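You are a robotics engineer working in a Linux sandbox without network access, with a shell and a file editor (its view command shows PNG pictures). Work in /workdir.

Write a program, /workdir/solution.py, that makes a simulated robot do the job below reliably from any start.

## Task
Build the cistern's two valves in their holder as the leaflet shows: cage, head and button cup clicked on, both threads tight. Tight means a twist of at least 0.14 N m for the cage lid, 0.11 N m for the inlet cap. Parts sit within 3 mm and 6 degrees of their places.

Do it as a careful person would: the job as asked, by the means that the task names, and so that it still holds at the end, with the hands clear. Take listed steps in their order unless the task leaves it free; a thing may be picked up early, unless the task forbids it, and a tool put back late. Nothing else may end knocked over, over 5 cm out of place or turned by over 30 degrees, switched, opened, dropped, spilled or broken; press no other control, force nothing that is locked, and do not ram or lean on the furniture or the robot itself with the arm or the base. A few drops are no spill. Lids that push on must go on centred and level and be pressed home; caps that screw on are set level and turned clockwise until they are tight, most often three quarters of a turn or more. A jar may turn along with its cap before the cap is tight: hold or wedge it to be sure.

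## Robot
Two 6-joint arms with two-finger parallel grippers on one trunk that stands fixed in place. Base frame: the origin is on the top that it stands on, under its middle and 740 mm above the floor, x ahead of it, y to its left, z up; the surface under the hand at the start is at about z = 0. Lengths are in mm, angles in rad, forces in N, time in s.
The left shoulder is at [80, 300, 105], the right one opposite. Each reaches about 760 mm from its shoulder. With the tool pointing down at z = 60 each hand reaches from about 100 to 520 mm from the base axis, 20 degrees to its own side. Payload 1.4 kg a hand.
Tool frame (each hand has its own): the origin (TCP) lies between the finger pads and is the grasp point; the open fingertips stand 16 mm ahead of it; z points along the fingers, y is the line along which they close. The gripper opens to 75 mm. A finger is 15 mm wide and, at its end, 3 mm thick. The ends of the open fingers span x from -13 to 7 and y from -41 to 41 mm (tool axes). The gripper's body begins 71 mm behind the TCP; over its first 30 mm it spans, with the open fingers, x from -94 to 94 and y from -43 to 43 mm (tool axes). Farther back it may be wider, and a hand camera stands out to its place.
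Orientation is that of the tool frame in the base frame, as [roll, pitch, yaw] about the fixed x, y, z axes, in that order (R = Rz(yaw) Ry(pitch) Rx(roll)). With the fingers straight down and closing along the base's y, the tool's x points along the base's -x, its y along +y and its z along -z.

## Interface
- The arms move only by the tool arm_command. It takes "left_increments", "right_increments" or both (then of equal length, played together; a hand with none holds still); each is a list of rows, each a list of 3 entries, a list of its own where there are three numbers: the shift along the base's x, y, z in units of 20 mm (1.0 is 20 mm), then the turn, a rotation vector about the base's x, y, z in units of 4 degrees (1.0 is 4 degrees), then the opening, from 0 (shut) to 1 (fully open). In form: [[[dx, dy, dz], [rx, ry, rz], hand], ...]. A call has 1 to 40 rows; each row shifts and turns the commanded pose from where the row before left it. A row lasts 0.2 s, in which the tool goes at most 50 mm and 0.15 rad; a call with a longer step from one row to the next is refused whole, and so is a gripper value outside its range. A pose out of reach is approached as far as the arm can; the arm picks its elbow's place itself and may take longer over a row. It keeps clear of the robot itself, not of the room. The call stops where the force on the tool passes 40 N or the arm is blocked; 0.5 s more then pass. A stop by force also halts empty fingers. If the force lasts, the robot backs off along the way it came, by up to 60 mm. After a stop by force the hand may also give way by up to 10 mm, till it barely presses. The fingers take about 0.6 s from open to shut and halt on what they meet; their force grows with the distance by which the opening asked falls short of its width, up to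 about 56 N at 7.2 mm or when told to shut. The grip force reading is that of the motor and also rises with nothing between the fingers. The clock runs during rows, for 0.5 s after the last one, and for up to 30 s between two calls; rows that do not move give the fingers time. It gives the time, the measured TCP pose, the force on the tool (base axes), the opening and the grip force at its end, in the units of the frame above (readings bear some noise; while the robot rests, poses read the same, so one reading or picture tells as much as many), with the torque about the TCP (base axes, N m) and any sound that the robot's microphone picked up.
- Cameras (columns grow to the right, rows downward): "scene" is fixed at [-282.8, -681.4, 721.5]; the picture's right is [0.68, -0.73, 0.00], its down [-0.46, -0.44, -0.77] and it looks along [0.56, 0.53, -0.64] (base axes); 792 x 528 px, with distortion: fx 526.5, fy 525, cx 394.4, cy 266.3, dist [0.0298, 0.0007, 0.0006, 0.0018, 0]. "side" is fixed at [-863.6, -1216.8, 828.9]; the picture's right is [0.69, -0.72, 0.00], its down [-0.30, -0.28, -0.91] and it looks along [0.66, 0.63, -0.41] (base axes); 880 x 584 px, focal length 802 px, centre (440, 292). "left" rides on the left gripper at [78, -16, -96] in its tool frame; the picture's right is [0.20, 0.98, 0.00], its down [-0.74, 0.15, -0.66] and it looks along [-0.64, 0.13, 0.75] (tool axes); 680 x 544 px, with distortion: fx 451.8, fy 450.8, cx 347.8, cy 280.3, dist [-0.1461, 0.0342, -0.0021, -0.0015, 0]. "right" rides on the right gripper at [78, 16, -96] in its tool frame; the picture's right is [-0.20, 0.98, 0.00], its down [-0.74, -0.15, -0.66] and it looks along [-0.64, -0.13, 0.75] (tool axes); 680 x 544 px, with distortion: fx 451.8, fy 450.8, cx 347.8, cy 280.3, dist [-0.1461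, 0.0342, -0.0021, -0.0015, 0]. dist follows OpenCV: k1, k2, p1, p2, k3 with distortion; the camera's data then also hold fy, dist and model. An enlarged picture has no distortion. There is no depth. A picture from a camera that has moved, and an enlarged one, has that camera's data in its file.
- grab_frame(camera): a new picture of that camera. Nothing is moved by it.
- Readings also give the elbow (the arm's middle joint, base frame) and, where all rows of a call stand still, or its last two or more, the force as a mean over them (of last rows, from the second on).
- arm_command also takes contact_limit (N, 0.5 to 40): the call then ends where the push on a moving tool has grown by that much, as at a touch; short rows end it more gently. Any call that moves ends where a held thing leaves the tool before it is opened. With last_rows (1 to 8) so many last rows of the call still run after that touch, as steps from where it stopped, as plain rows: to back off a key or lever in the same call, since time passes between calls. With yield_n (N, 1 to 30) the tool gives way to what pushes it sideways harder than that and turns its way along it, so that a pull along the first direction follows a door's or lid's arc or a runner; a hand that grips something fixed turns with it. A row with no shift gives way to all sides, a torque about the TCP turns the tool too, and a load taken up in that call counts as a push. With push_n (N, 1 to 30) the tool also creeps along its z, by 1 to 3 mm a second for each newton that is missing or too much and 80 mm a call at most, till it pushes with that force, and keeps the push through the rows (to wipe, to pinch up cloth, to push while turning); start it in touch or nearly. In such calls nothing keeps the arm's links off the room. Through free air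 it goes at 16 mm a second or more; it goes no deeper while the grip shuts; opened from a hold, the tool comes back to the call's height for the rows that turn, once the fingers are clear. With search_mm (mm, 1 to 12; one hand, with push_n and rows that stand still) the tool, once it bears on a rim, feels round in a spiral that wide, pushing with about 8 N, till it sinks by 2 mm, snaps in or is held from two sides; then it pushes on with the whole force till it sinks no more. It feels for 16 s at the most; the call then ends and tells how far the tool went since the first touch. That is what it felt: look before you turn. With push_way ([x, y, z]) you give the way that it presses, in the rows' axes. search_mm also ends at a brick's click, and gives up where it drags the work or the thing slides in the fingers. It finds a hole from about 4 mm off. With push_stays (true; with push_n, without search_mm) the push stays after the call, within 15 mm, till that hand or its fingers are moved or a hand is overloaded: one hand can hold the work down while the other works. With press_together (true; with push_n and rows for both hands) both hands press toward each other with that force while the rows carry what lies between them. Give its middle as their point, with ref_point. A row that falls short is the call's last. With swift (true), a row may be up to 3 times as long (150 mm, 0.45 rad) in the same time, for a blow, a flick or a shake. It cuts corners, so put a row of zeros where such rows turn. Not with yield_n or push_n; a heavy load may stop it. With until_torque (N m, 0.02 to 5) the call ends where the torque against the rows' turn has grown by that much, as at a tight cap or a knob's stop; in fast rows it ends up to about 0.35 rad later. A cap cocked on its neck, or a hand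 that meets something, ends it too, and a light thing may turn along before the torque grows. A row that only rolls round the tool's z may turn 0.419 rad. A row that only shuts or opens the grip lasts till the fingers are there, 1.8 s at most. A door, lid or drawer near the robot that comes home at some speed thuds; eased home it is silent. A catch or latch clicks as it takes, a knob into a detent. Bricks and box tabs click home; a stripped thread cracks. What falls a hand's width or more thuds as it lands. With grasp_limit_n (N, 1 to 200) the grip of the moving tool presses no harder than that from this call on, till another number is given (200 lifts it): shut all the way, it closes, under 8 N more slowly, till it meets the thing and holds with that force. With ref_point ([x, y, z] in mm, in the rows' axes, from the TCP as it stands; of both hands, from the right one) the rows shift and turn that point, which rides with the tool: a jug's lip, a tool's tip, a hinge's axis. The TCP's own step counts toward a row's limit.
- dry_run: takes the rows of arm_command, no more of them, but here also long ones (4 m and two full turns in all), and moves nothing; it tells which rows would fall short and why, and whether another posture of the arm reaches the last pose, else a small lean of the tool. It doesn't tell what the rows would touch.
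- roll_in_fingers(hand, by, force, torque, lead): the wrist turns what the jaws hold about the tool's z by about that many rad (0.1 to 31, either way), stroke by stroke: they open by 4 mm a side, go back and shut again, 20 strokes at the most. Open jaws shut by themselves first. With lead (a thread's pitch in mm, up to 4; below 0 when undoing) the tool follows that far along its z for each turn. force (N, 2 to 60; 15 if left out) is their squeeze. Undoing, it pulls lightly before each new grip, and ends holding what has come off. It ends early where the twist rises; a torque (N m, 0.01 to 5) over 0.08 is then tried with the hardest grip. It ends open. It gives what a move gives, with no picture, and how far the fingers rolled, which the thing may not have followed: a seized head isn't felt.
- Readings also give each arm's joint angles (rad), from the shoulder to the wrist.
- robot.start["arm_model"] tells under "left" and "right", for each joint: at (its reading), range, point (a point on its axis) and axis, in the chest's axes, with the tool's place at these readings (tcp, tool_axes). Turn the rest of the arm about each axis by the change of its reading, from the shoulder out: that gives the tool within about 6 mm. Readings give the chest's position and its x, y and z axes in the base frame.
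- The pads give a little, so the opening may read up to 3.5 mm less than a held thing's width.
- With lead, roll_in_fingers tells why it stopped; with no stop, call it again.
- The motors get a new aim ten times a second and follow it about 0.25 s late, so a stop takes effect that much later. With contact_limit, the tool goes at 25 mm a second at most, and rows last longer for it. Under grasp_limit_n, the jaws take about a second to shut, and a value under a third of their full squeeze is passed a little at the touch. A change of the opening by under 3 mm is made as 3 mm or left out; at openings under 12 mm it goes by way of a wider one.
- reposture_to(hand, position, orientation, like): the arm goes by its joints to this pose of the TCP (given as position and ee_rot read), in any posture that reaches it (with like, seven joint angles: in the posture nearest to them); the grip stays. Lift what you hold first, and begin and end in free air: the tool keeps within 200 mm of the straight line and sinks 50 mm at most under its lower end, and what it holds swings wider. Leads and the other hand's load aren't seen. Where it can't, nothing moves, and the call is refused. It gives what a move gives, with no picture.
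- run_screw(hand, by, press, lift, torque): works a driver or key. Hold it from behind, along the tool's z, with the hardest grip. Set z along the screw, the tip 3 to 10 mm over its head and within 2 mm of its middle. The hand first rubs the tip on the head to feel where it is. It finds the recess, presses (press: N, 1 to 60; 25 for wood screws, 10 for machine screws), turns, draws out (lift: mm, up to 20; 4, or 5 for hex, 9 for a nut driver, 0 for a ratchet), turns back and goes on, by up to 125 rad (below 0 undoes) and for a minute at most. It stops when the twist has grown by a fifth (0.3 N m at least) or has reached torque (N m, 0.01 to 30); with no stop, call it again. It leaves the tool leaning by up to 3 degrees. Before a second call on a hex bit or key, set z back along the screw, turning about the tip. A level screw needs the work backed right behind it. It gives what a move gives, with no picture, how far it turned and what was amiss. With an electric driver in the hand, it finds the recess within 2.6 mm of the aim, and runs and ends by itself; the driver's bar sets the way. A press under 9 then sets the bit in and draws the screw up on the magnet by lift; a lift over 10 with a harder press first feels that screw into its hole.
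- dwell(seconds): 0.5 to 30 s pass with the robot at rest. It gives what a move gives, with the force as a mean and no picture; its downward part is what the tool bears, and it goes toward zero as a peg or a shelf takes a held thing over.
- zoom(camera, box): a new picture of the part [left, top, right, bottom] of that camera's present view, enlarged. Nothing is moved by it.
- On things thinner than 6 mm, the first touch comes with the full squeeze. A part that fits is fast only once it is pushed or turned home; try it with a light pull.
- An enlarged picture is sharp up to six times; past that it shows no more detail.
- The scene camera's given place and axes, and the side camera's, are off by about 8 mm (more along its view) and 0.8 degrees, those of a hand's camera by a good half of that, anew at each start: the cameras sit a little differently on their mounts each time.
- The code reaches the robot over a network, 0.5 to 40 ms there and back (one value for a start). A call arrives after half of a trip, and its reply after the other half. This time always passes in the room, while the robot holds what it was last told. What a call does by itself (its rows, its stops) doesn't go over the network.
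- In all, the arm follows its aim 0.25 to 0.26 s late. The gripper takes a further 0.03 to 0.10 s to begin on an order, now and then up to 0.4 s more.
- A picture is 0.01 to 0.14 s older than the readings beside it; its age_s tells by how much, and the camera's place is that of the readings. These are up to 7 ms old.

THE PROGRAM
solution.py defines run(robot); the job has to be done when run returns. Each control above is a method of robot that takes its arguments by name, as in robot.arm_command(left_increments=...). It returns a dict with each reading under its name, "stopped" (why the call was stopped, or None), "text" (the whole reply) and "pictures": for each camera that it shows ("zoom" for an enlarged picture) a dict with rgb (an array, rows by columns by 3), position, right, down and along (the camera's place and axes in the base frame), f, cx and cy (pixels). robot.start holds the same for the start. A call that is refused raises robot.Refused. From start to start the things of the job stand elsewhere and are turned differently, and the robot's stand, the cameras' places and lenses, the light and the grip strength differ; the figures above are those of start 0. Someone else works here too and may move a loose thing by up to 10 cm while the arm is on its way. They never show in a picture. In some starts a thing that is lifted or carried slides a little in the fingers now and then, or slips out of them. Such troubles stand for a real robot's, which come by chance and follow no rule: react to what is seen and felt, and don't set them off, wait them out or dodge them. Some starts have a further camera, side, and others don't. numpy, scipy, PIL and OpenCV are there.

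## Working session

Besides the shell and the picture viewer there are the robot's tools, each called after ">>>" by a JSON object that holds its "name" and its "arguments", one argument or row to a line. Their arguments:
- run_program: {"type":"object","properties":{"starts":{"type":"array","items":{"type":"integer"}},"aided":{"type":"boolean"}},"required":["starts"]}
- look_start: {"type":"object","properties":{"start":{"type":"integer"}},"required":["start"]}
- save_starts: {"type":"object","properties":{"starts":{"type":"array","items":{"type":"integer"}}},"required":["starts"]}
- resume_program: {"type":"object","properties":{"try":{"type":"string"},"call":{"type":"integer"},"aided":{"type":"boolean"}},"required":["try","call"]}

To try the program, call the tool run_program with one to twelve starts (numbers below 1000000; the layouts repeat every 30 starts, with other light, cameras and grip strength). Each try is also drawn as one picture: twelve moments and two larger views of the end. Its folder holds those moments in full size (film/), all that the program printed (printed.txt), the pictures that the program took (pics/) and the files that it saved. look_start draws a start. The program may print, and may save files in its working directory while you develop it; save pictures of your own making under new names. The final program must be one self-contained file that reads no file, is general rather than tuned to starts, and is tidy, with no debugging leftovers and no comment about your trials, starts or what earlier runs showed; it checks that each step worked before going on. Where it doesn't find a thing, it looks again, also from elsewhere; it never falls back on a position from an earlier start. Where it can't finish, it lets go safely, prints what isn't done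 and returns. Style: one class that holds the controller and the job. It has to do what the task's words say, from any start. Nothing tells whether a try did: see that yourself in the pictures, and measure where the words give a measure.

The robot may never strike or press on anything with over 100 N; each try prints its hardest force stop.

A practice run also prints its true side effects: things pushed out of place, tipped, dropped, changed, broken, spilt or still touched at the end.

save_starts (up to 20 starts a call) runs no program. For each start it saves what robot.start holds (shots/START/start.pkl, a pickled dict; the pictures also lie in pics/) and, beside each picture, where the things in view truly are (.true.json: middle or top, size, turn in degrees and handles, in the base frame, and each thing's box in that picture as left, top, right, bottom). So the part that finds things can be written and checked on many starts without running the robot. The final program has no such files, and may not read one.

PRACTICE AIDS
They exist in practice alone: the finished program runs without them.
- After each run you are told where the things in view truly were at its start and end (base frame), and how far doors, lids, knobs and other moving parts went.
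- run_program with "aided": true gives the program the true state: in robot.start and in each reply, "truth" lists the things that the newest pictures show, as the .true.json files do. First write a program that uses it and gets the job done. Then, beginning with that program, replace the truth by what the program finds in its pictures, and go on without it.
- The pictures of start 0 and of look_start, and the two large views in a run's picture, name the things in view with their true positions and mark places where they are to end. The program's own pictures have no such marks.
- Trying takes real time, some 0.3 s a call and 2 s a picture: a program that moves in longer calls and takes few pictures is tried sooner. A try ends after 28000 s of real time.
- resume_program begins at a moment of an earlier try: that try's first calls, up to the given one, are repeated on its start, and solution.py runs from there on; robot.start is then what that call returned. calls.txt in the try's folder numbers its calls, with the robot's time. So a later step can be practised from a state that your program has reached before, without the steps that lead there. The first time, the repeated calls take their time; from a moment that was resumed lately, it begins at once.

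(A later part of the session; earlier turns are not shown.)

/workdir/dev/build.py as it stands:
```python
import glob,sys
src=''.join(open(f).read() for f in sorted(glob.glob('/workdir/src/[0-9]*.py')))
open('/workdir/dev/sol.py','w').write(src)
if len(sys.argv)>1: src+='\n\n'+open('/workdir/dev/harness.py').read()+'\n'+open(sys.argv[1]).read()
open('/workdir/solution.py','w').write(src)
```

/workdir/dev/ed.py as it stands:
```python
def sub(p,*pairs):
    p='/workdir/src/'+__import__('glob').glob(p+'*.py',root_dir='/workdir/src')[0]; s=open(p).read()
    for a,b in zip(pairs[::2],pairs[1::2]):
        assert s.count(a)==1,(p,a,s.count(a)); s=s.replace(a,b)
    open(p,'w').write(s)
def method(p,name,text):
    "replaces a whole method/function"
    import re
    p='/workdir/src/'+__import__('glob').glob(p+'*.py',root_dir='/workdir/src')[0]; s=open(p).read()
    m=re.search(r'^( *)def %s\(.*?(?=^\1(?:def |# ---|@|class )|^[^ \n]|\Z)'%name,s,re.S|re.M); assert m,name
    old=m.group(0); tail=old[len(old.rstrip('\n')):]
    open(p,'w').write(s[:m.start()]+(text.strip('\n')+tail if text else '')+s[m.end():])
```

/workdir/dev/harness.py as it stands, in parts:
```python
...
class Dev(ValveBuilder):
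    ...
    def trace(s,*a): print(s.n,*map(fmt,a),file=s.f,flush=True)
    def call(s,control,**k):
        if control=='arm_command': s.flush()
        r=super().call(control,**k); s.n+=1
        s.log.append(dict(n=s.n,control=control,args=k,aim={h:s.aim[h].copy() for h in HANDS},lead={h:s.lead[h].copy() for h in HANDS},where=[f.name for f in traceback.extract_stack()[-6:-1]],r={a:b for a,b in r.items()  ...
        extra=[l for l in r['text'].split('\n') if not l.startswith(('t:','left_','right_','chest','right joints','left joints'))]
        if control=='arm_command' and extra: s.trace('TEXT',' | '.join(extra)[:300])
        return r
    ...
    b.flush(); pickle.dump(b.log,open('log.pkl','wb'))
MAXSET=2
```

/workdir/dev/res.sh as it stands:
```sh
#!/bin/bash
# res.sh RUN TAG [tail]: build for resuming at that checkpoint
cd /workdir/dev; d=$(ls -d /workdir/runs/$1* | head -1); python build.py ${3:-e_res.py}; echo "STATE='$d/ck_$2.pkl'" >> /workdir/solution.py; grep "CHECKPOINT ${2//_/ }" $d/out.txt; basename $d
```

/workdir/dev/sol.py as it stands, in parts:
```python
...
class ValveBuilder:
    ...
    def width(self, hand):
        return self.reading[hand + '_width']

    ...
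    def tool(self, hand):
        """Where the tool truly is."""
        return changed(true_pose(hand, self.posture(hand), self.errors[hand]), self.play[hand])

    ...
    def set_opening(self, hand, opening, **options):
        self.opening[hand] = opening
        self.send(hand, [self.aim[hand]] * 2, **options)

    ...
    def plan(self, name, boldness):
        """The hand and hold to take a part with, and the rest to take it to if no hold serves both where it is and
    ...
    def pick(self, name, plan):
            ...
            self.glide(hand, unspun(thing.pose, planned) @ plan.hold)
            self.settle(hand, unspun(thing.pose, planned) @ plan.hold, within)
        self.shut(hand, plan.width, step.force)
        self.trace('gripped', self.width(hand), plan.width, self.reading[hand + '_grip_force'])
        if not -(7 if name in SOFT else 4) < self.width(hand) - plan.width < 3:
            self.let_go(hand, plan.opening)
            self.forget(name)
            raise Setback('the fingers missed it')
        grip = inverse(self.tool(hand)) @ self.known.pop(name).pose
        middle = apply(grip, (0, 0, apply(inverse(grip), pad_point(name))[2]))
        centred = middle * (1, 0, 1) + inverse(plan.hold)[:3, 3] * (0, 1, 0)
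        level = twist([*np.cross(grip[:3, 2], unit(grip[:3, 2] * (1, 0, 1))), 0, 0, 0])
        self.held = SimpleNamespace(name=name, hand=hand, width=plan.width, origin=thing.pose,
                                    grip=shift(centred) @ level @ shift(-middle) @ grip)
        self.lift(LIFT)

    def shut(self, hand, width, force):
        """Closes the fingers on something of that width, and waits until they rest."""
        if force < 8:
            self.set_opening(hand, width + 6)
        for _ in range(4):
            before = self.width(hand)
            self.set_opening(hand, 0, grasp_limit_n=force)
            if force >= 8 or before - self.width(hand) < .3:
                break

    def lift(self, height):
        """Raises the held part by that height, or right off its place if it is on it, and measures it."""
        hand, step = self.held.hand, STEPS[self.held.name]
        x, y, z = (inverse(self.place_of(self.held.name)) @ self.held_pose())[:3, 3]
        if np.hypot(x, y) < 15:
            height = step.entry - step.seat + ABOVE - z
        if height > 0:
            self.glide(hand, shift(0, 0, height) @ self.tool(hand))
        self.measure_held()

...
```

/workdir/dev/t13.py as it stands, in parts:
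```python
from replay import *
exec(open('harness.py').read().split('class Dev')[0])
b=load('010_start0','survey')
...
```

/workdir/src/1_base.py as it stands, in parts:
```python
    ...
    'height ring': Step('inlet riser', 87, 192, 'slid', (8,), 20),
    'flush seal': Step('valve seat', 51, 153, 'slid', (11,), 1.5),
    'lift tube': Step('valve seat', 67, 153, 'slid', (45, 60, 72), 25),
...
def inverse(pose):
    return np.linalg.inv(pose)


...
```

```bash
cd /workdir/runs; ls -l --time-style=full-iso 022_start0/st/0.pkl 022_start*/log.pkl 021_start0/st/0.pkl 021_start0/log.pkl| cut -c30-; for s in 0 3 4; do echo S$s; grep -v 'known\|lower' 022_start$s/out.txt | cut -c1-110 | awk '/plan flush seal/{exit} {print}' | head -64; done
```

```text
791 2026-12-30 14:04:58.285932380 +0000 021_start0/log.pkl
751 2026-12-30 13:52:24.229011702 +0000 021_start0/st/0.pkl
180 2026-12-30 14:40:08.582021389 +0000 022_start0/log.pkl
751 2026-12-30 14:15:28.641958967 +0000 022_start0/st/0.pkl
149 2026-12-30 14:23:01.193978055 +0000 022_start1/log.pkl
145 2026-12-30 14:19:07.361968193 +0000 022_start3/log.pkl
258 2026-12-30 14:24:20.685981408 +0000 022_start4/log.pkl
S0
59 CHECKPOINT survey t136 c14
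59 plan large gasket cost 0.4 right h11 t25 open 31 rest None
69 gripped 7.00 7.00 56.00
71  held r 0.92 dg 0.9d 3.1 
74  held r 0.90 lz 0.90 dg 0.1d 0.8 off 0.3d -1.7 0.9 27.3
78  held r 0.83 lz 0.79 dg 0.1d 0.8 off 0.2d -0.4 -0.0 6.7
83 down 0.95 0.00
87 check 0.88 0.84
87   off deg[-0.2  0.1 -0. ] mm[1.3 0.5 1.4]
87 CHECKPOINT large gasket t165 c16
87 plan small gasket cost 1.5 right h10 t25 open 32 rest None
96 gripped 8.00 8.00 9.30
98  held r 0.87 dg 0.1d 1.3 
101  held r 0.91 lz 0.86 dg 0.1d 1.1 off 0.5d 0.1 0.9 24.3
105  held r 0.89 lz 0.76 dg 0.0d 0.2 off 0.1d 0.9 -0.5 7.4
110 down 1.14 0.00
114 check 0.81 0.80
114   off deg[0.5 0.4 0. ] mm[ 0.6 -0.2  1.2]
114 CHECKPOINT small gasket t191 c19
219 plan inlet riser cost 6.2 right h71 t-75 open 50 rest (array([298., -32.]), array([-0.7, -0.7, -0.1]))
232 gripped 25.00 26.20 37.70
234  held r 0.85 dg 2.0d 0.9 
236  held r 0.85 dg 1.1d 0.4 
243 plan inlet riser cost 2.7 right h70 t-60 open 50 rest None
250 gripped 24.80 26.20 37.60
252  held r 0.85 dg 0.3d 0.9 
255  held r 0.79 lz 0.72 dg 8.7d 0.8 off 0.5d 0.1 1.3 52.5
258  held r 0.74 lz 0.70 dg 0.9d 0.5 off 0.2d 1.5 -0.7 53.5
265  held r 0.78 lz 0.71 dg 0.4d 0.3 off 0.3d -0.8 1.1 35.5
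268  held r 0.79 lz 0.69 dg 4.1d 0.2 off 0.2d -1.3 1.2 36.9
273  held r 0.77 lz 0.71 dg 3.8d 0.3 off 0.4d -0.9 2.4 35.7
281  held r 0.78 lz 0.70 dg 0.2d 0.1 off 0.1d -0.3 -0.7 25.6
289 down 1.28 0.00
293 check 0.80 0.69
293   off deg[0.1 0.5 0. ] mm[-0.2  0.6  0.8]
293 CHECKPOINT inlet riser t482 c44
293 plan valve seat cost 0.5 right h96 t35 open 34 rest None
303 gripped 9.00 10.20 36.40
305  held r 0.86 dg 0.4d 0.7 
308  held r 0.87 lz 0.83 dg 4.2d 0.2 off 0.7d -0.2 -4.2 53.5
316  held r 0.87 lz 0.78 dg 0.3d 0.2 off 0.3d 0.2 -1.4 36.1
319  held r 0.87 lz 0.80 dg 0.1d 0.1 off 0.3d 0.1 -1.3 36.2
322  held r 0.87 lz 0.80 dg 0.1d 0.0 off 0.3d 0.2 -1.3 37.5
325  held r 0.87 lz 0.80 dg 0.2d 0.1 off 0.2d 0.2 -0.9 27.0
335 down 1.54 0.00
339 check 0.79 0.79
339   off deg[ 0.1 -0.4  0. ] mm[0.7 0.3 0.7]
339 CHECKPOINT valve seat t529 c49
339 plan height ring cost 2.2 right h8 t45 open 58 rest None
351 gripped 32.50 33.80 15.70
353  held r 0.78 dg 1.3d 0.2 
356  held r 0.90 lz 0.82 dg 0.6d 0.3 off 0.3d -0.3 1.3 127.9
360  held r 0.93 lz 0.88 dg 0.2d 0.2 off 0.2d -1.0 0.7 108.3
365  held r 0.93 lz 0.88 dg 0.1d 0.3 off 0.1d -0.9 0.6 109.1
372 down 20.30 20.00
376 check 0.78 0.82
376   off deg[ 0.5 -0.1  0. ] mm[ 0.3  0.1 -0. ]
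376 CHECKPOINT height ring t563 c52
S3
14 forget half flush stud
24 CHECKPOINT survey t41 c8
24 plan large gasket cost 0.3 right h11 t25 open 31 rest None
34 gripped 6.80 7.00 39.70
36  held r 0.87 dg 1.8d 3.4 
39  held r 0.91 lz 0.90 dg 0.7d 0.4 off 0.7d 2.1 1.3 28.0
46  held r 0.81 lz 0.81 dg 0.6d 0.3 off 0.8d -0.0 -1.1 6.2
50 down 1.73 0.00
54 check 0.87 0.82
54   off deg[-0.3 -0.   0. ] mm[ 1.2 -1.6  1.7]
54 CHECKPOINT large gasket t72 c10
54 plan small gasket cost 1.3 right h10 t35 open 32 rest None
60 gripped 7.70 8.00 30.40
62  held r 0.88 dg 0.4d 1.8 
65  held r 0.78 lz 0.78 dg 0.1d 0.1 off 0.4d 1.6 1.5 29.3
69  held r 0.74 lz 0.66 dg 0.0d 0.1 off 0.2d 1.0 0.2 6.0
73 down 1.57 0.00
77 check 0.61 0.55
77   off deg[-1.2  0.2 -0. ] mm[2.1 0.3 1.2]
77 CHECKPOINT small gasket t93 c12
77 plan inlet riser cost 4.1 right h67 t75 open 50 rest None
84 gripped 24.60 26.20 35.40
86  held r 0.82 dg 2.2d 1.4 
92  held r 0.77 lz 0.78 dg 1.7d 0.3 off 0.8d -0.9 -1.3 53.4
97  held r 0.72 lz 0.80 dg 0.2d 0.4 off 0.2d 0.5 0.3 35.1
101  held r 0.68 lz 0.85 dg 7.5d 0.8 off 0.6d 0.6 1.1 24.7
105  held r 0.77 lz 0.83 dg 5.0d 0.7 off 0.5d 0.9 -0.0 24.9
109  held r 0.70 lz 0.83 dg 5.4d 0.5 off 0.5d 0.4 0.6 24.9
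118 down 0.14 0.00
122 check 0.85 0.78
122   off deg[ 0.5  1.  -0. ] mm[-1.1  0.9 -0.5]
122 CHECKPOINT inlet riser t143 c15
122 plan valve seat cost 0.5 left h96 t45 open 34 rest None
122 SETBACK valve seat there is no free path
122 plan valve seat cost 0.6 left h97 t55 open 34 rest None
122 SETBACK valve seat there is no free path
122 plan valve seat cost 0.6 left h97 t55 open 34 rest None
122 SETBACK valve seat there is no free path
122 Setback('valve seat')
S4
32 CHECKPOINT survey t53 c7
32 plan large gasket cost 0.3 left h11 t25 open 31 rest None
37 forget large gasket
37 SETBACK large gasket it is no longer where it was
37 plan large gasket cost 0.5 left h11 t25 open 31 rest None
39 forget large gasket
39 SETBACK large gasket it does not look as expected
41 plan large gasket cost 0.4 left h11 t25 open 31 rest None
47 gripped 6.90 7.00 11.30
49  held l 0.70 dg 1.1d 2.3 
52  held l 0.63 rz 0.62 dg 0.2d 0.1 off 0.0d -2.3 2.7 27.0
55  held l 0.54 rz 0.56 dg 0.1d 0.6 off 0.1d -0.5 0.4 6.8
58 down 0.52 0.00
62 check 0.57 0.64
62   off deg[-0.2  0.   0. ] mm[-0.6 -0.1  1.5]
62 CHECKPOINT large gasket t90 c11
62 plan small gasket cost 2.0 left h10 t35 open 32 rest None
69 gripped 7.50 8.00 20.80
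71  held l 0.59 dg 0.3d 1.6 
77  held l 0.87 rz 0.77 dg 0.2d 0.4 off 0.2d -1.3 3.4 29.2
81  held l 0.86 rz 0.74 dg 0.1d 0.0 off 0.2d -0.1 1.2 6.8
87  held l 0.86 rz 0.71 dg 0.1d 0.2 off 0.3d 0.1 0.0 7.6
91 down 1.54 0.00
95 check 0.81 0.76
95   off deg[-0.6 -0.4 -0. ] mm[ 0.3 -1.2  2. ]
95 SETBACK small gasket it is not right down
95 plan small gasket cost 0.8 left h10 t45 open 32 rest None
101 gripped 7.20 8.00 26.80
103  held l 0.25 dg 0.0d 0.0 
104 TEXT stopped in row 1 (left hand): the held thing left the tool; the commanded pose is now the measured on
104 SETBACK small gasket stopped in row 1 (left hand): the held thing left the tool; the commanded pose is now
119 forget inlet riser
441 Setback('small gasket')
```

```bash
cd /workdir/dev; export OMP_NUM_THREADS=1; python - <<'EOF'
from ed import *
sub('7',"""        grip = inverse(self.tool(hand)) @ self.known.pop(name).pose
""","""        if name == 'flush seal':
            self.ease_grip(hand, plan.width - .8)
        grip = inverse(self.tool(hand)) @ self.known.pop(name).pose
""","    def lift(self",'''    def ease_grip(self, hand, width):
        """Lets a squeezed rubber part spring back to that width, so that it does not cling to its rod."""
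        opening = width + .3
        for attempt in range(4):
            if attempt:
                self.set_opening(hand, 0)
            self.set_opening(hand, opening)
            self.trace('  eased', opening, self.width(hand), self.reading[hand + '_grip_force'])
            if abs(self.width(hand) - width) < .35:
                break
            opening += .7 * (width - self.width(hand))

    def lift(self''',
"""        if force < 8:
            self.set_opening(hand, width + 6)
""","""        if force < 8:
            self.set_opening(hand, width + 7)
""")
sub('1',"'slid', (11,), 1.5)","'slid', (11,), 5)")
s=open('harness.py').read()
s=s.replace("        r=super().call(control,**k); s.n+=1\n","        if len(s.log)>BUDGET: raise KeyError('budget')\n        r=super().call(control,**k); s.n+=1\n").replace("MAXSET=2","MAXSET=2; BUDGET=600")
open('harness.py','w').write(s)
EOF
bash res.sh 022_start1 height_ring
```

```text
221 CHECKPOINT height ring t275 c22
022_start1
```

>>> {"name": "resume_program", "arguments": {
  "try": "022_start1",
  "call": 221
}}

```text
start 1: the program ran to its end; ended at 382 s after 91 calls; force stops 0; side effects: none; picture: runs/023_start1/film.png
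truly, at the start (base frame, mm): large gasket middle [439.0, -8.0, 6.0], turned -25.0 degrees; valve seat middle [575.0, -87.0, 77.0], turned 14.0 degrees; flush seal middle [185.0, -280.0, 8.0], turned 12.0 degrees; lift tube middle [160.0, 65.0, 43.0], turned 37.0 degrees; flush float middle [233.0, -199.0, 18.0], turned 161.0 degrees; full flush ring middle [486.0, -188.0, 11.0], turned -62.0 degrees; half flush stud middle [74.0, -108.0, 16.0], turned 153.0 degrees; small gasket middle [216.0, -353.0, 5.0], turned 52.0 degrees; inlet riser middle [475.0, -504.0, 16.0], turned -174.0 degrees; height ring middle [242.0, -640.0, 7.0], turned -179.0 degrees; inlet float middle [286.0, -279.0, 24.0], turned 101.0 degrees; inlet diaphragm middle [467.0, -756.0, 14.0], turned 159.0 degrees; valve cage middle [204.0, -94.0, 28.0], turned 176.0 degrees; cage lid middle [431.0, 186.0, 14.0], turned 175.0 degrees; button cup middle [327.0, -44.0, 14.0], turned -118.0 degrees; inlet head middle [331.0, -564.0, 19.0], turned -142.0 degrees
truly, at the end (base frame, mm): large gasket middle [390.0, -256.0, 46.0], turned -82.0 degrees; valve seat middle [390.0, -255.0, 95.0], turned 1.0 degrees; flush seal middle [188.0, -279.0, 8.0], turned 13.0 degrees; lift tube middle [160.0, 65.0, 43.0], turned 37.0 degrees; flush float middle [233.0, -199.0, 18.0], turned 161.0 degrees; full flush ring middle [486.0, -188.0, 11.0], turned -62.0 degrees; half flush stud middle [74.0, -108.0, 16.0], turned 153.0 degrees; small gasket middle [389.0, -390.0, 46.0], turned 35.0 degrees; inlet riser middle [389.0, -390.0, 115.0], turned 3.0 degrees; height ring middle [389.0, -391.0, 113.0], turned -172.0 degrees; inlet float middle [286.0, -279.0, 24.0], turned 101.0 degrees; inlet diaphragm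 middle [467.0, -756.0, 14.0], turned 159.0 degrees; valve cage middle [204.0, -94.0, 28.0], turned 176.0 degrees; cage lid middle [431.0, 186.0, 14.0], turned 175.0 degrees; button cup middle [327.0, -44.0, 14.0], turned -118.0 degrees; inlet head middle [331.0, -564.0, 19.0], turned -142.0 degrees
Setback('flush seal')
```

```bash
cd /workdir; wc -l src/*.py
```

```text
   297 src/1_base.py
   368 src/2_shapes.py
   205 src/3_more.py
   169 src/4_core.py
   467 src/5_see.py
   131 src/6_plan.py
   293 src/7_act.py
  1930 total
```

```bash
cd /workdir; cut -c1-220 runs/023_start1/out.txt | tail -80
```

```text
221 plan flush seal cost 4.2 right h11 t25 open 43 rest None
230 gripped 15.30 18.60 5.70
231   eased 18.10 18.50 0.10
233   eased 17.61 18.50 0.00
235   eased 17.12 15.50 5.40
237   eased 18.73 18.70 0.10
239  held r 0.07 dg 0.0d 0.0 
242  held r 0.11 lz 0.12 dg 0.1d 0.0 off 0.2d 0.9 -0.5 125.6
247  held r 0.12 lz 0.14 dg 0.0d 0.0 off 0.2d -0.1 0.1 106.0
248   lower 0 [  0.2  -0.5 101.7] 18.70
249   lower 0 [-0.4 -0.4 97.1] 18.70
250   lower 0 [-0.4  0.1 92.4] 18.70
251   lower 0 [ 0.4 -1.2 77.8] 18.70
252   lower 0 [ 0.2 -0.6 63.7] 18.70
253   lower 0 [-0.7 -0.2 49.3] 18.70
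254   lower 0 [-0.2 -0.  34.7] 18.70
255   lower 0 [-0.7 -0.4 27.5] 18.70
255 down 27.49 30.00
259 check 0.17 0.19
259 SETBACK flush seal it is not on its place
263 plan flush seal cost 4.3 right h11 t25 open 43 rest None
271 gripped 15.50 18.60 5.70
272   eased 18.10 18.70 0.00
274   eased 17.47 18.70 0.10
276   eased 16.84 15.50 5.10
278   eased 18.45 18.70 0.10
280  held r 0.06 dg 0.0d 0.0 
283  held r 0.12 lz 0.12 dg 0.0d 0.0 off 0.2d 0.2 -1.4 128.1
287  held r 0.13 lz 0.13 dg 0.0d 0.0 off 0.2d 0.2 -0.1 106.0
288   lower 0 [  0.2  -0.8 100.9] 18.70
289   lower 0 [ 0.4 -1.1 95.7] 18.70
290   lower 0 [-0.1  0.3 80.1] 18.70
291   lower 0 [ 1.   0.6 64.1] 18.70
292   lower 0 [-0.7  0.1 48.5] 18.70
293   lower 0 [ 0.8  0.3 32.4] 18.70
294   lower 0 [ 0.4  0.3 27.1] 18.70
294 down 27.10 30.00
298 check 0.17 0.19
298 SETBACK flush seal it is not on its place
302 plan flush seal cost 4.0 right h11 t25 open 43 rest None
310 gripped 25.20 18.60 4.70
312 forget flush seal
312 SETBACK flush seal the fingers missed it
312 Setback('flush seal')
```

```bash
cd /workdir; cat src/1_base.py
```

```text
"""Builds the cistern's inlet valve and flush valve in their holder.

The hand cameras fit shape models to everything on the table. The same sightings calibrate the arms, whose
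readings are a few degrees off. Each part is then picked up, measured in the fingers, set on its place and
checked, in the leaflet's order. Lengths are in mm, angles in rad and poses are 4 x 4 matrices.
"""
from functools import lru_cache
from itertools import islice
from types import SimpleNamespace
from typing import NamedTuple

import cv2
import numpy as np
from scipy import sparse
from scipy.sparse.linalg import spsolve
from scipy.spatial.transform import Rotation

cv2.setNumThreads(1)

# ---------------------------------------------------------------- the robot

HANDS = ('left', 'right')
ARM_BASE = {'left': (60, 300, 0), 'right': (60, -300, 0)}
UPPER_ARM, FOREARM, ELBOW_BEND, WRIST, HAND_LENGTH, TCP_OFFSET = 264, 252.24, .2402, 74, 166.3, 44
JOINT_MIN = np.array([-2.58, -1.535, .3, -1.535, -1.535, -2.059])
JOINT_MAX = np.array([2.58, 2.059, 3.054, 1.535, 1.535, 2.059])
# Expected size of an arm's errors: joint offsets, tilt and shift of its base and of its tool, sag of 4 joints.
ARM_ERRORS = np.array([.025] * 6 + [.02, .02, 5, 5, 5] + [.006, .006, 2, 2, 2] + [.001, .001, .006, .006])
PLAY = np.array([.003] * 3 + [.6] * 3)      # what remains of the tool's pose error once these are known
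STIFFNESS = np.array([80, 80, 80, 10, 10, 10])   # of the joints, N m / rad
FRICTION = np.array([.002, .003, .0035, .003, .003, .0035])     # how far a moving joint trails its aim
FULL_OPENING = 75
# Cross sections of a finger: z, front x, back x, and the inner and outer y beyond half the opening.
FINGER = np.array([[14.35, 4.94, -5.77, 0, 2.92], [.85, 4.98, -18.2, .04, 5.25], [-13.4, 5.33, -31, .9, 7.7],
                   [-50.5, 5.13, -66.8, 3.55, 23.45], [-57.3, 3.8, -95, 3.24, 24.45]])
BODY_ROW = 470                              # below this row a hand camera sees its own gripper

# ---------------------------------------------------------------- the things


def sleeve(inner, outer, height, chamfer, lead=1.5):
    """The half cross section of a ring that is alike at both ends."""
    foot = [(inner, lead), (inner + lead, 0), (outer - chamfer, 0), (outer, chamfer)]
    return foot + [(r, height - z) for r, z in foot[::-1]]


# Round parts: colour and half cross section (radius, height), standing the way they are built in.
PARTS = {
    'large gasket': ('black', sleeve(21, 28, 11, 1.2)),
    'small gasket': ('black', sleeve(12, 20, 10, 1.2)),
    'inlet riser': ('grey', [(0, 22), (10, 22), (11.5, 23.5), (11.5, 32), (19.6, 32), (19.6, 37.1), (13.1, 37.1),
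                             (13.1, 87.1), (10.5, 87.1), (10.5, 190), (8.5, 192), (0, 192)]),
    'valve seat': ('white', [(0, 22), (18.9, 22), (20.4, 23.5), (20.4, 33.3), (28, 33.3), (28, 40.6), (23.4, 40.6),
                             (23.4, 49.6), (22, 51), (5.1, 51), (5.1, 150.8), (2.9, 153), (0, 153)]),
    'height ring': ('red', [(12.2, 0), (16.9, 0), (16.9, 14), (12.2, 14), (10.9, 12.7), (10.9, 1.3)]),
    'flush seal': ('red', [(5.6, 1.1), (6.7, 0), (21, 0), (21, 3.8), (9.3, 3.8), (9.3, 16), (6.4, 16), (5.6, 15.2)]),
    'lift tube': ('grey', [(5.5, 1.3), (6.8, 0), (17, 0), (17, 3.6), (11, 3.6), (11, 84.7), (9.7, 86), (6.3, 86),
                           (5.5, 85.2)]),
    'inlet float': ('blue', sleeve(11.3, 27, 48, 2.5, 1.8)),
    'flush float': ('yellow', sleeve(11.6, 21.5, 36, 1.5)),
    'inlet head': ('white', [(0, 19), (11, 19), (11, 1.3), (12.3, 0), (16, 0), (16, 20), (21, 20), (21, 26), (18, 26),
                             (18, 37), (17, 38), (14.8, 38), (14.8, 25), (0, 25)]),
    'valve cage': ('white', [(24.1, 1.4), (25.5, 0), (28, 0), (28, 106), (24, 106), (24, 119), (23, 120), (20, 120),
                             (20, 104), (24.1, 104)]),
    'inlet diaphragm': ('orange', [(0, 0), (12.4, 0), (13.4, 1), (13.4, 4.2), (6, 4.2), (6, 25.6), (4.9, 26.7),
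                                   (0, 26.7)]),
    'inlet cap': ('grey', [(0, 27), (7, 27), (7, 12.8), (18.5, 12.8), (18.5, 1.2), (19.7, 0), (22.5, 0), (22.5, 15),
                           (11, 15), (11, 28.6), (9.6, 30), (0, 30)]),
    'cage lid': ('blue', [(9, 12.6), (24.5, 12.6), (24.5, 1), (25.5, 0), (28, 0), (28, 15.5), (13, 15.5), (13, 26.8),
                          (11.8, 28), (9, 28)]),
    'button cup': ('chrome', [(0, 13), (13.5, 13), (13.5, 1.2), (14.7, 0), (16.8, 0), (16.8, 14), (25, 14), (25, 27),
                              (22.8, 27), (21.6, 25.8), (21.6, 15.1), (0, 15.1)]),
    'full flush ring': ('chrome', sleeve(9.4, 21, 22, 1.3, 1.3)),
    'half flush stud': ('green', [(0, 0), (7.5, 0), (8.9, 1.4), (8.9, 29.6), (7.5, 31), (0, 31)]),
}
PEGS = {'inlet riser': 7.5, 'valve seat': 12.8}     # half side of the square peg under the part
PEG_LENGTH = 22
SOFT = ('flush seal', 'inlet diaphragm')            # squashed by the fingers
GASKETS = ('large gasket', 'small gasket')          # soft rings, taken by their wall
HOLDER_TOP = 40
FLUSH, INLET = 68, -68                              # the sockets along the holder, whose x axis points to the leaflet
BLOCKS = {'flush block': (14, 218), 'inlet block': (8.5, -213)}     # half side of the socket, y beside the holder
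LEAFLET_WIDTH, LEAFLET_HEIGHT, LEAFLET_LEAN = 425, 305, .54


class Step(NamedTuple):
    on: str             # what the part goes on
    seat: float         # the height of its foot there, once it is home
    entry: float        # the height at which the two first meet
    joint: str
    holds: tuple        # the heights at which the fingers may take it
    force: float        # their squeeze
    y: float = 0


# The leaflet's steps in their order.
STEPS = {
    'large gasket': Step('holder', HOLDER_TOP, 43, 'laid', (7.8,), 10, FLUSH),
    'small gasket': Step('holder', HOLDER_TOP, 43, 'laid', (7.5,), 10, INLET),
    'inlet riser': Step('holder', 18, 50, 'peg', (70, 100, 120, 140, 160), 40, INLET),
    'valve seat': Step('holder', 18, 51, 'peg', (100, 85, 115, 70, 130), 40, FLUSH),
    'height ring': Step('inlet riser', 87, 192, 'slid', (8,), 20),
    'flush seal': Step('valve seat', 51, 153, 'slid', (11,), 5),
    'lift tube': Step('valve seat', 67, 153, 'slid', (45, 60, 72), 25),
    'inlet float': Step('inlet riser', 101, 192, 'slid', (28, 38), 20),
    'flush float': Step('lift tube', 3.6, 86, 'slid', (20, 28), 20),
    'inlet head': Step('inlet riser', 173, 192, 'click', (23, 33.5), 45),
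    'valve cage': Step('valve seat', 41, 153, 'click', (75, 90, 60), 45),
    'inlet diaphragm': Step('inlet head', 25, 38, 'laid', (21,), 5),
    'inlet cap': Step('inlet head', 26, 51.7, 'thread', (8, 22.5), 20),
    'cage lid': Step('valve cage', 107, 120, 'thread', (8, 22.5), 20),
    'button cup': Step('cage lid', 15.5, 28, 'click', (19,), 45),
    'full flush ring': Step('button cup', 15.1, 27, 'laid', (19, 11), 20),
    'half flush stud': Step('full flush ring', 0, 22, 'laid', (28, 16), 15),
}

# Hues as log(red / green) and log(blue / green), both taken relative to the table.
HUES = {'table': (0, 0), 'plain': (.28, -.01), 'wood': (.52, -.36), 'red': (1.28, -.01), 'orange': (.84, -.86),
        'yellow': (.46, -1.28), 'green': (-.5, -.5), 'blue': (-.35, .47)}
TABLE_HUE = (-.29, -.04, 4.7)
BRIGHTNESS = {'black': (-9, -.3), 'grey': (-1.05, .7), 'white': (-.6, 9), 'chrome': (-9, 9)}
SURE, FOUND, TRACKED = .72, .6, .5           # the quality of a fit beyond doubt, of a new thing's and of a known one's
# How far a thing may be from the pose that it is noted at: turns and shifts about x (where its top points), y and z.
STANDING = (.003, .003, 10, 100, 100, .2)
LYING = (1, .03, 10, 100, 100, 1.5)
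LOOSE = (.3, .2, 10, 100, 100, 10)
BUILT_IN = (.06, .06, .1, 2, 2, 2)
SETTLED = (.008, .008, .03, .8, .8, .5)
IN_HAND = (.012, .05, .08, 2, .5, 2)        # y along the fingers' closing line, z along the part

# ---------------------------------------------------------------- poses


def shift(x, y=None, z=None):
    """Translation by (x, y, z), or by an array of such vectors."""
    p = np.asarray(x, float) if y is None else np.stack(np.broadcast_arrays(x, y, z), -1)
    pose = np.tile(np.eye(4), p.shape[:-1] + (1, 1))
    pose[..., :3, 3] = p
    return pose


def turn(axis, angle):
    """Rotation about 'x', 'y' or 'z' by an angle or an array of angles."""
    i, j = {'x': (1, 2), 'y': (2, 0), 'z': (0, 1)}[axis]
    pose = np.tile(np.eye(4), np.shape(angle) + (1, 1))
    pose[..., i, i] = pose[..., j, j] = np.cos(angle)
    pose[..., j, i] = np.sin(angle)
    pose[..., i, j] = -pose[..., j, i]
    return pose


def twist(e):
    """Pose from a rotation vector and a shift."""
    e = np.asarray(e, float)
    pose = shift(e[..., 3:])
    pose[..., :3, :3] = Rotation.from_rotvec(e[..., :3].reshape(-1, 3)).as_matrix().reshape(e.shape[:-1] + (3, 3))
    return pose


def change(a, b):
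    """Turn and shift, in base axes, that take pose a to pose b."""
    spin = b[..., :3, :3] @ np.swapaxes(a[..., :3, :3], -1, -2)
    spin = Rotation.from_matrix(spin.reshape(-1, 3, 3)).as_rotvec().reshape(spin.shape[:-1])
    return np.concatenate([spin, b[..., :3, 3] - a[..., :3, 3]], -1)


def changed(pose, e):
    """The pose after a turn about its own origin and a shift, both in base axes."""
    out = twist(e) @ pose
    out[..., :3, 3] = pose[..., :3, 3] + np.asarray(e)[..., 3:]
    return out


def unspun(pose, like):
    """The pose turned about its own z axis to be as like the other as it can."""
    d = inverse(like) @ pose
    return pose @ turn('z', np.arctan2(d[..., 0, 1] - d[..., 1, 0], d[..., 0, 0] + d[..., 1, 1]))


def heading(pose):
    """The turn about the vertical that takes x to where the pose's z axis points."""
    return turn('z', np.arctan2(pose[..., 1, 2], pose[..., 0, 2]))


def inverse(pose):
    return np.linalg.inv(pose)


def apply(pose, points):
    points = np.asarray(points, float)
    if points.ndim == 1:
        return pose[..., :3, :3] @ points + pose[..., :3, 3]
    return points @ np.swapaxes(pose[..., :3, :3], -1, -2) + pose[..., None, :3, 3]


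def adjoint(pose):
    """Carries a small twist from the frame 'pose' into the frame that 'pose' is given in."""
    out = np.zeros(pose.shape[:-2] + (6, 6))
    out[..., :3, :3] = out[..., 3:, 3:] = pose[..., :3, :3]
    out[..., 3:, :3] = np.cross(pose[..., :3, 3:], pose[..., :3, :3], axis=-2)
    return out


def norm(v):
    return np.linalg.norm(v, axis=-1)


def unit(v):
    return v / (norm(v)[..., None] + 1e-12)


def wrap(angle, period=2 * np.pi):
    return (angle + period / 2) % period - period / 2


def leaning(azimuth, tilt):
    """Tool pointing down, its fingers leaning by tilt towards the azimuth (camera on the low side)."""
    return turn('z', azimuth) @ turn('y', np.pi - np.asarray(tilt))


# ---------------------------------------------------------------- arm kinematics

def other_hand(hand):
    return HANDS[1 - HANDS.index(hand)]


def links(hand, q):
    """Frames at the shoulder, elbow, two wrist joints and the tool for joint angles q."""
    q = np.moveaxis(q, -1, 0)
    shoulder = shift(ARM_BASE[hand]) @ turn('z', q[0]) @ shift(20, 0, 105) @ turn('y', q[1])
    elbow = shoulder @ shift(0, 0, UPPER_ARM) @ turn('y', q[2] - ELBOW_BEND)
    pitch = elbow @ shift(0, 0, FOREARM) @ turn('y', q[3] + ELBOW_BEND)
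    yaw = pitch @ shift(0, 0, WRIST) @ turn('x', q[4])
    return shoulder, elbow, pitch, yaw, yaw @ turn('z', q[5]) @ shift(TCP_OFFSET, 0, HAND_LENGTH)


def forward(hand, q):
    return links(hand, q)[-1]


def joints(hand, pose):
    """Joint angles for tool poses; poses out of reach give a straight elbow, which is out of range."""
    x, y, z = np.moveaxis(apply(pose, (-TCP_OFFSET, 0, -HAND_LENGTH)) - ARM_BASE[hand], -1, 0)
    base = np.arctan2(y, x)
    m = turn('z', -base) @ pose
    pitch = np.arctan2(m[..., 0, 2], m[..., 2, 2]) % (2 * np.pi)
    out, up = np.hypot(x, y) - 20 - WRIST * np.sin(pitch), z - 105 - WRIST * np.cos(pitch)
    bend = np.arccos(np.clip((out ** 2 + up ** 2 - UPPER_ARM ** 2 - FOREARM ** 2) / (2 * UPPER_ARM * FOREARM), -1, 1))
    lift = np.arctan2(out, up) - np.arctan2(FOREARM * np.sin(bend), UPPER_ARM + FOREARM * np.cos(bend))
    return np.stack([base, lift, bend + ELBOW_BEND, pitch - lift - bend - ELBOW_BEND,
                     -np.arcsin(np.clip(m[..., 1, 2], -1, 1)), np.arctan2(m[..., 1, 0], m[..., 1, 1])], -1)


def joint_margin(q):
    return np.minimum(q - JOINT_MIN, JOINT_MAX - q).min(-1)


def joint_errors(q, errors):
    """How far the joints truly are from their readings: an offset, and sag under the weight they carry."""
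    upper, fore, pitch = q[..., 1], q[..., 1] + q[..., 2] - ELBOW_BEND, q[..., 1:4].sum(-1)
    wrist = np.sin(pitch) * (.9 + .57 * np.cos(q[..., 4]))
    elbow = wrist + 4.85 * np.sin(fore)
    zero = 0 * wrist
    load = np.stack([zero, elbow + 8.25 * np.sin(upper), elbow, wrist, .57 * np.cos(pitch) * np.sin(q[..., 4]), zero], -1)
    return errors[..., :6] + load * errors[..., [16, 16, 17, 18, 19, 19]]


def mount_errors(hand, errors):
    """Where the arm's base and its tool truly are, relative to where they should be."""
    def pose(e):
        return twist(np.insert(e, 2, 0, axis=-1))
    return shift(ARM_BASE[hand]) @ pose(errors[..., 6:11]) @ inverse(shift(ARM_BASE[hand])), pose(errors[..., 11:16])


def true_links(hand, q, errors):
    base, tool = mount_errors(hand, errors)
    *frames, last = links(hand, q + joint_errors(q, errors))
    return [base @ frame for frame in (*frames, last @ tool)]


def true_pose(hand, q, errors):
    return true_links(hand, q, errors)[-1]


def bend(hand, q, force, point=(0, 0, 0)):
    """How far the joints' aims must pass q for that point of the tool to press with the force."""
    nudged = forward(hand, q[..., None, :] + 1e-3 * np.eye(6))
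    return (apply(nudged, point) - apply(forward(hand, q), point)[..., None, :]) @ force / STIFFNESS


def true_joints(hand, pose, errors):
    """The joint readings at which the tool truly is at the pose."""
    base, tool = mount_errors(hand, errors)
    q = joints(hand, inverse(base) @ pose @ inverse(tool))
    return q - joint_errors(q - errors[:6], errors)
```

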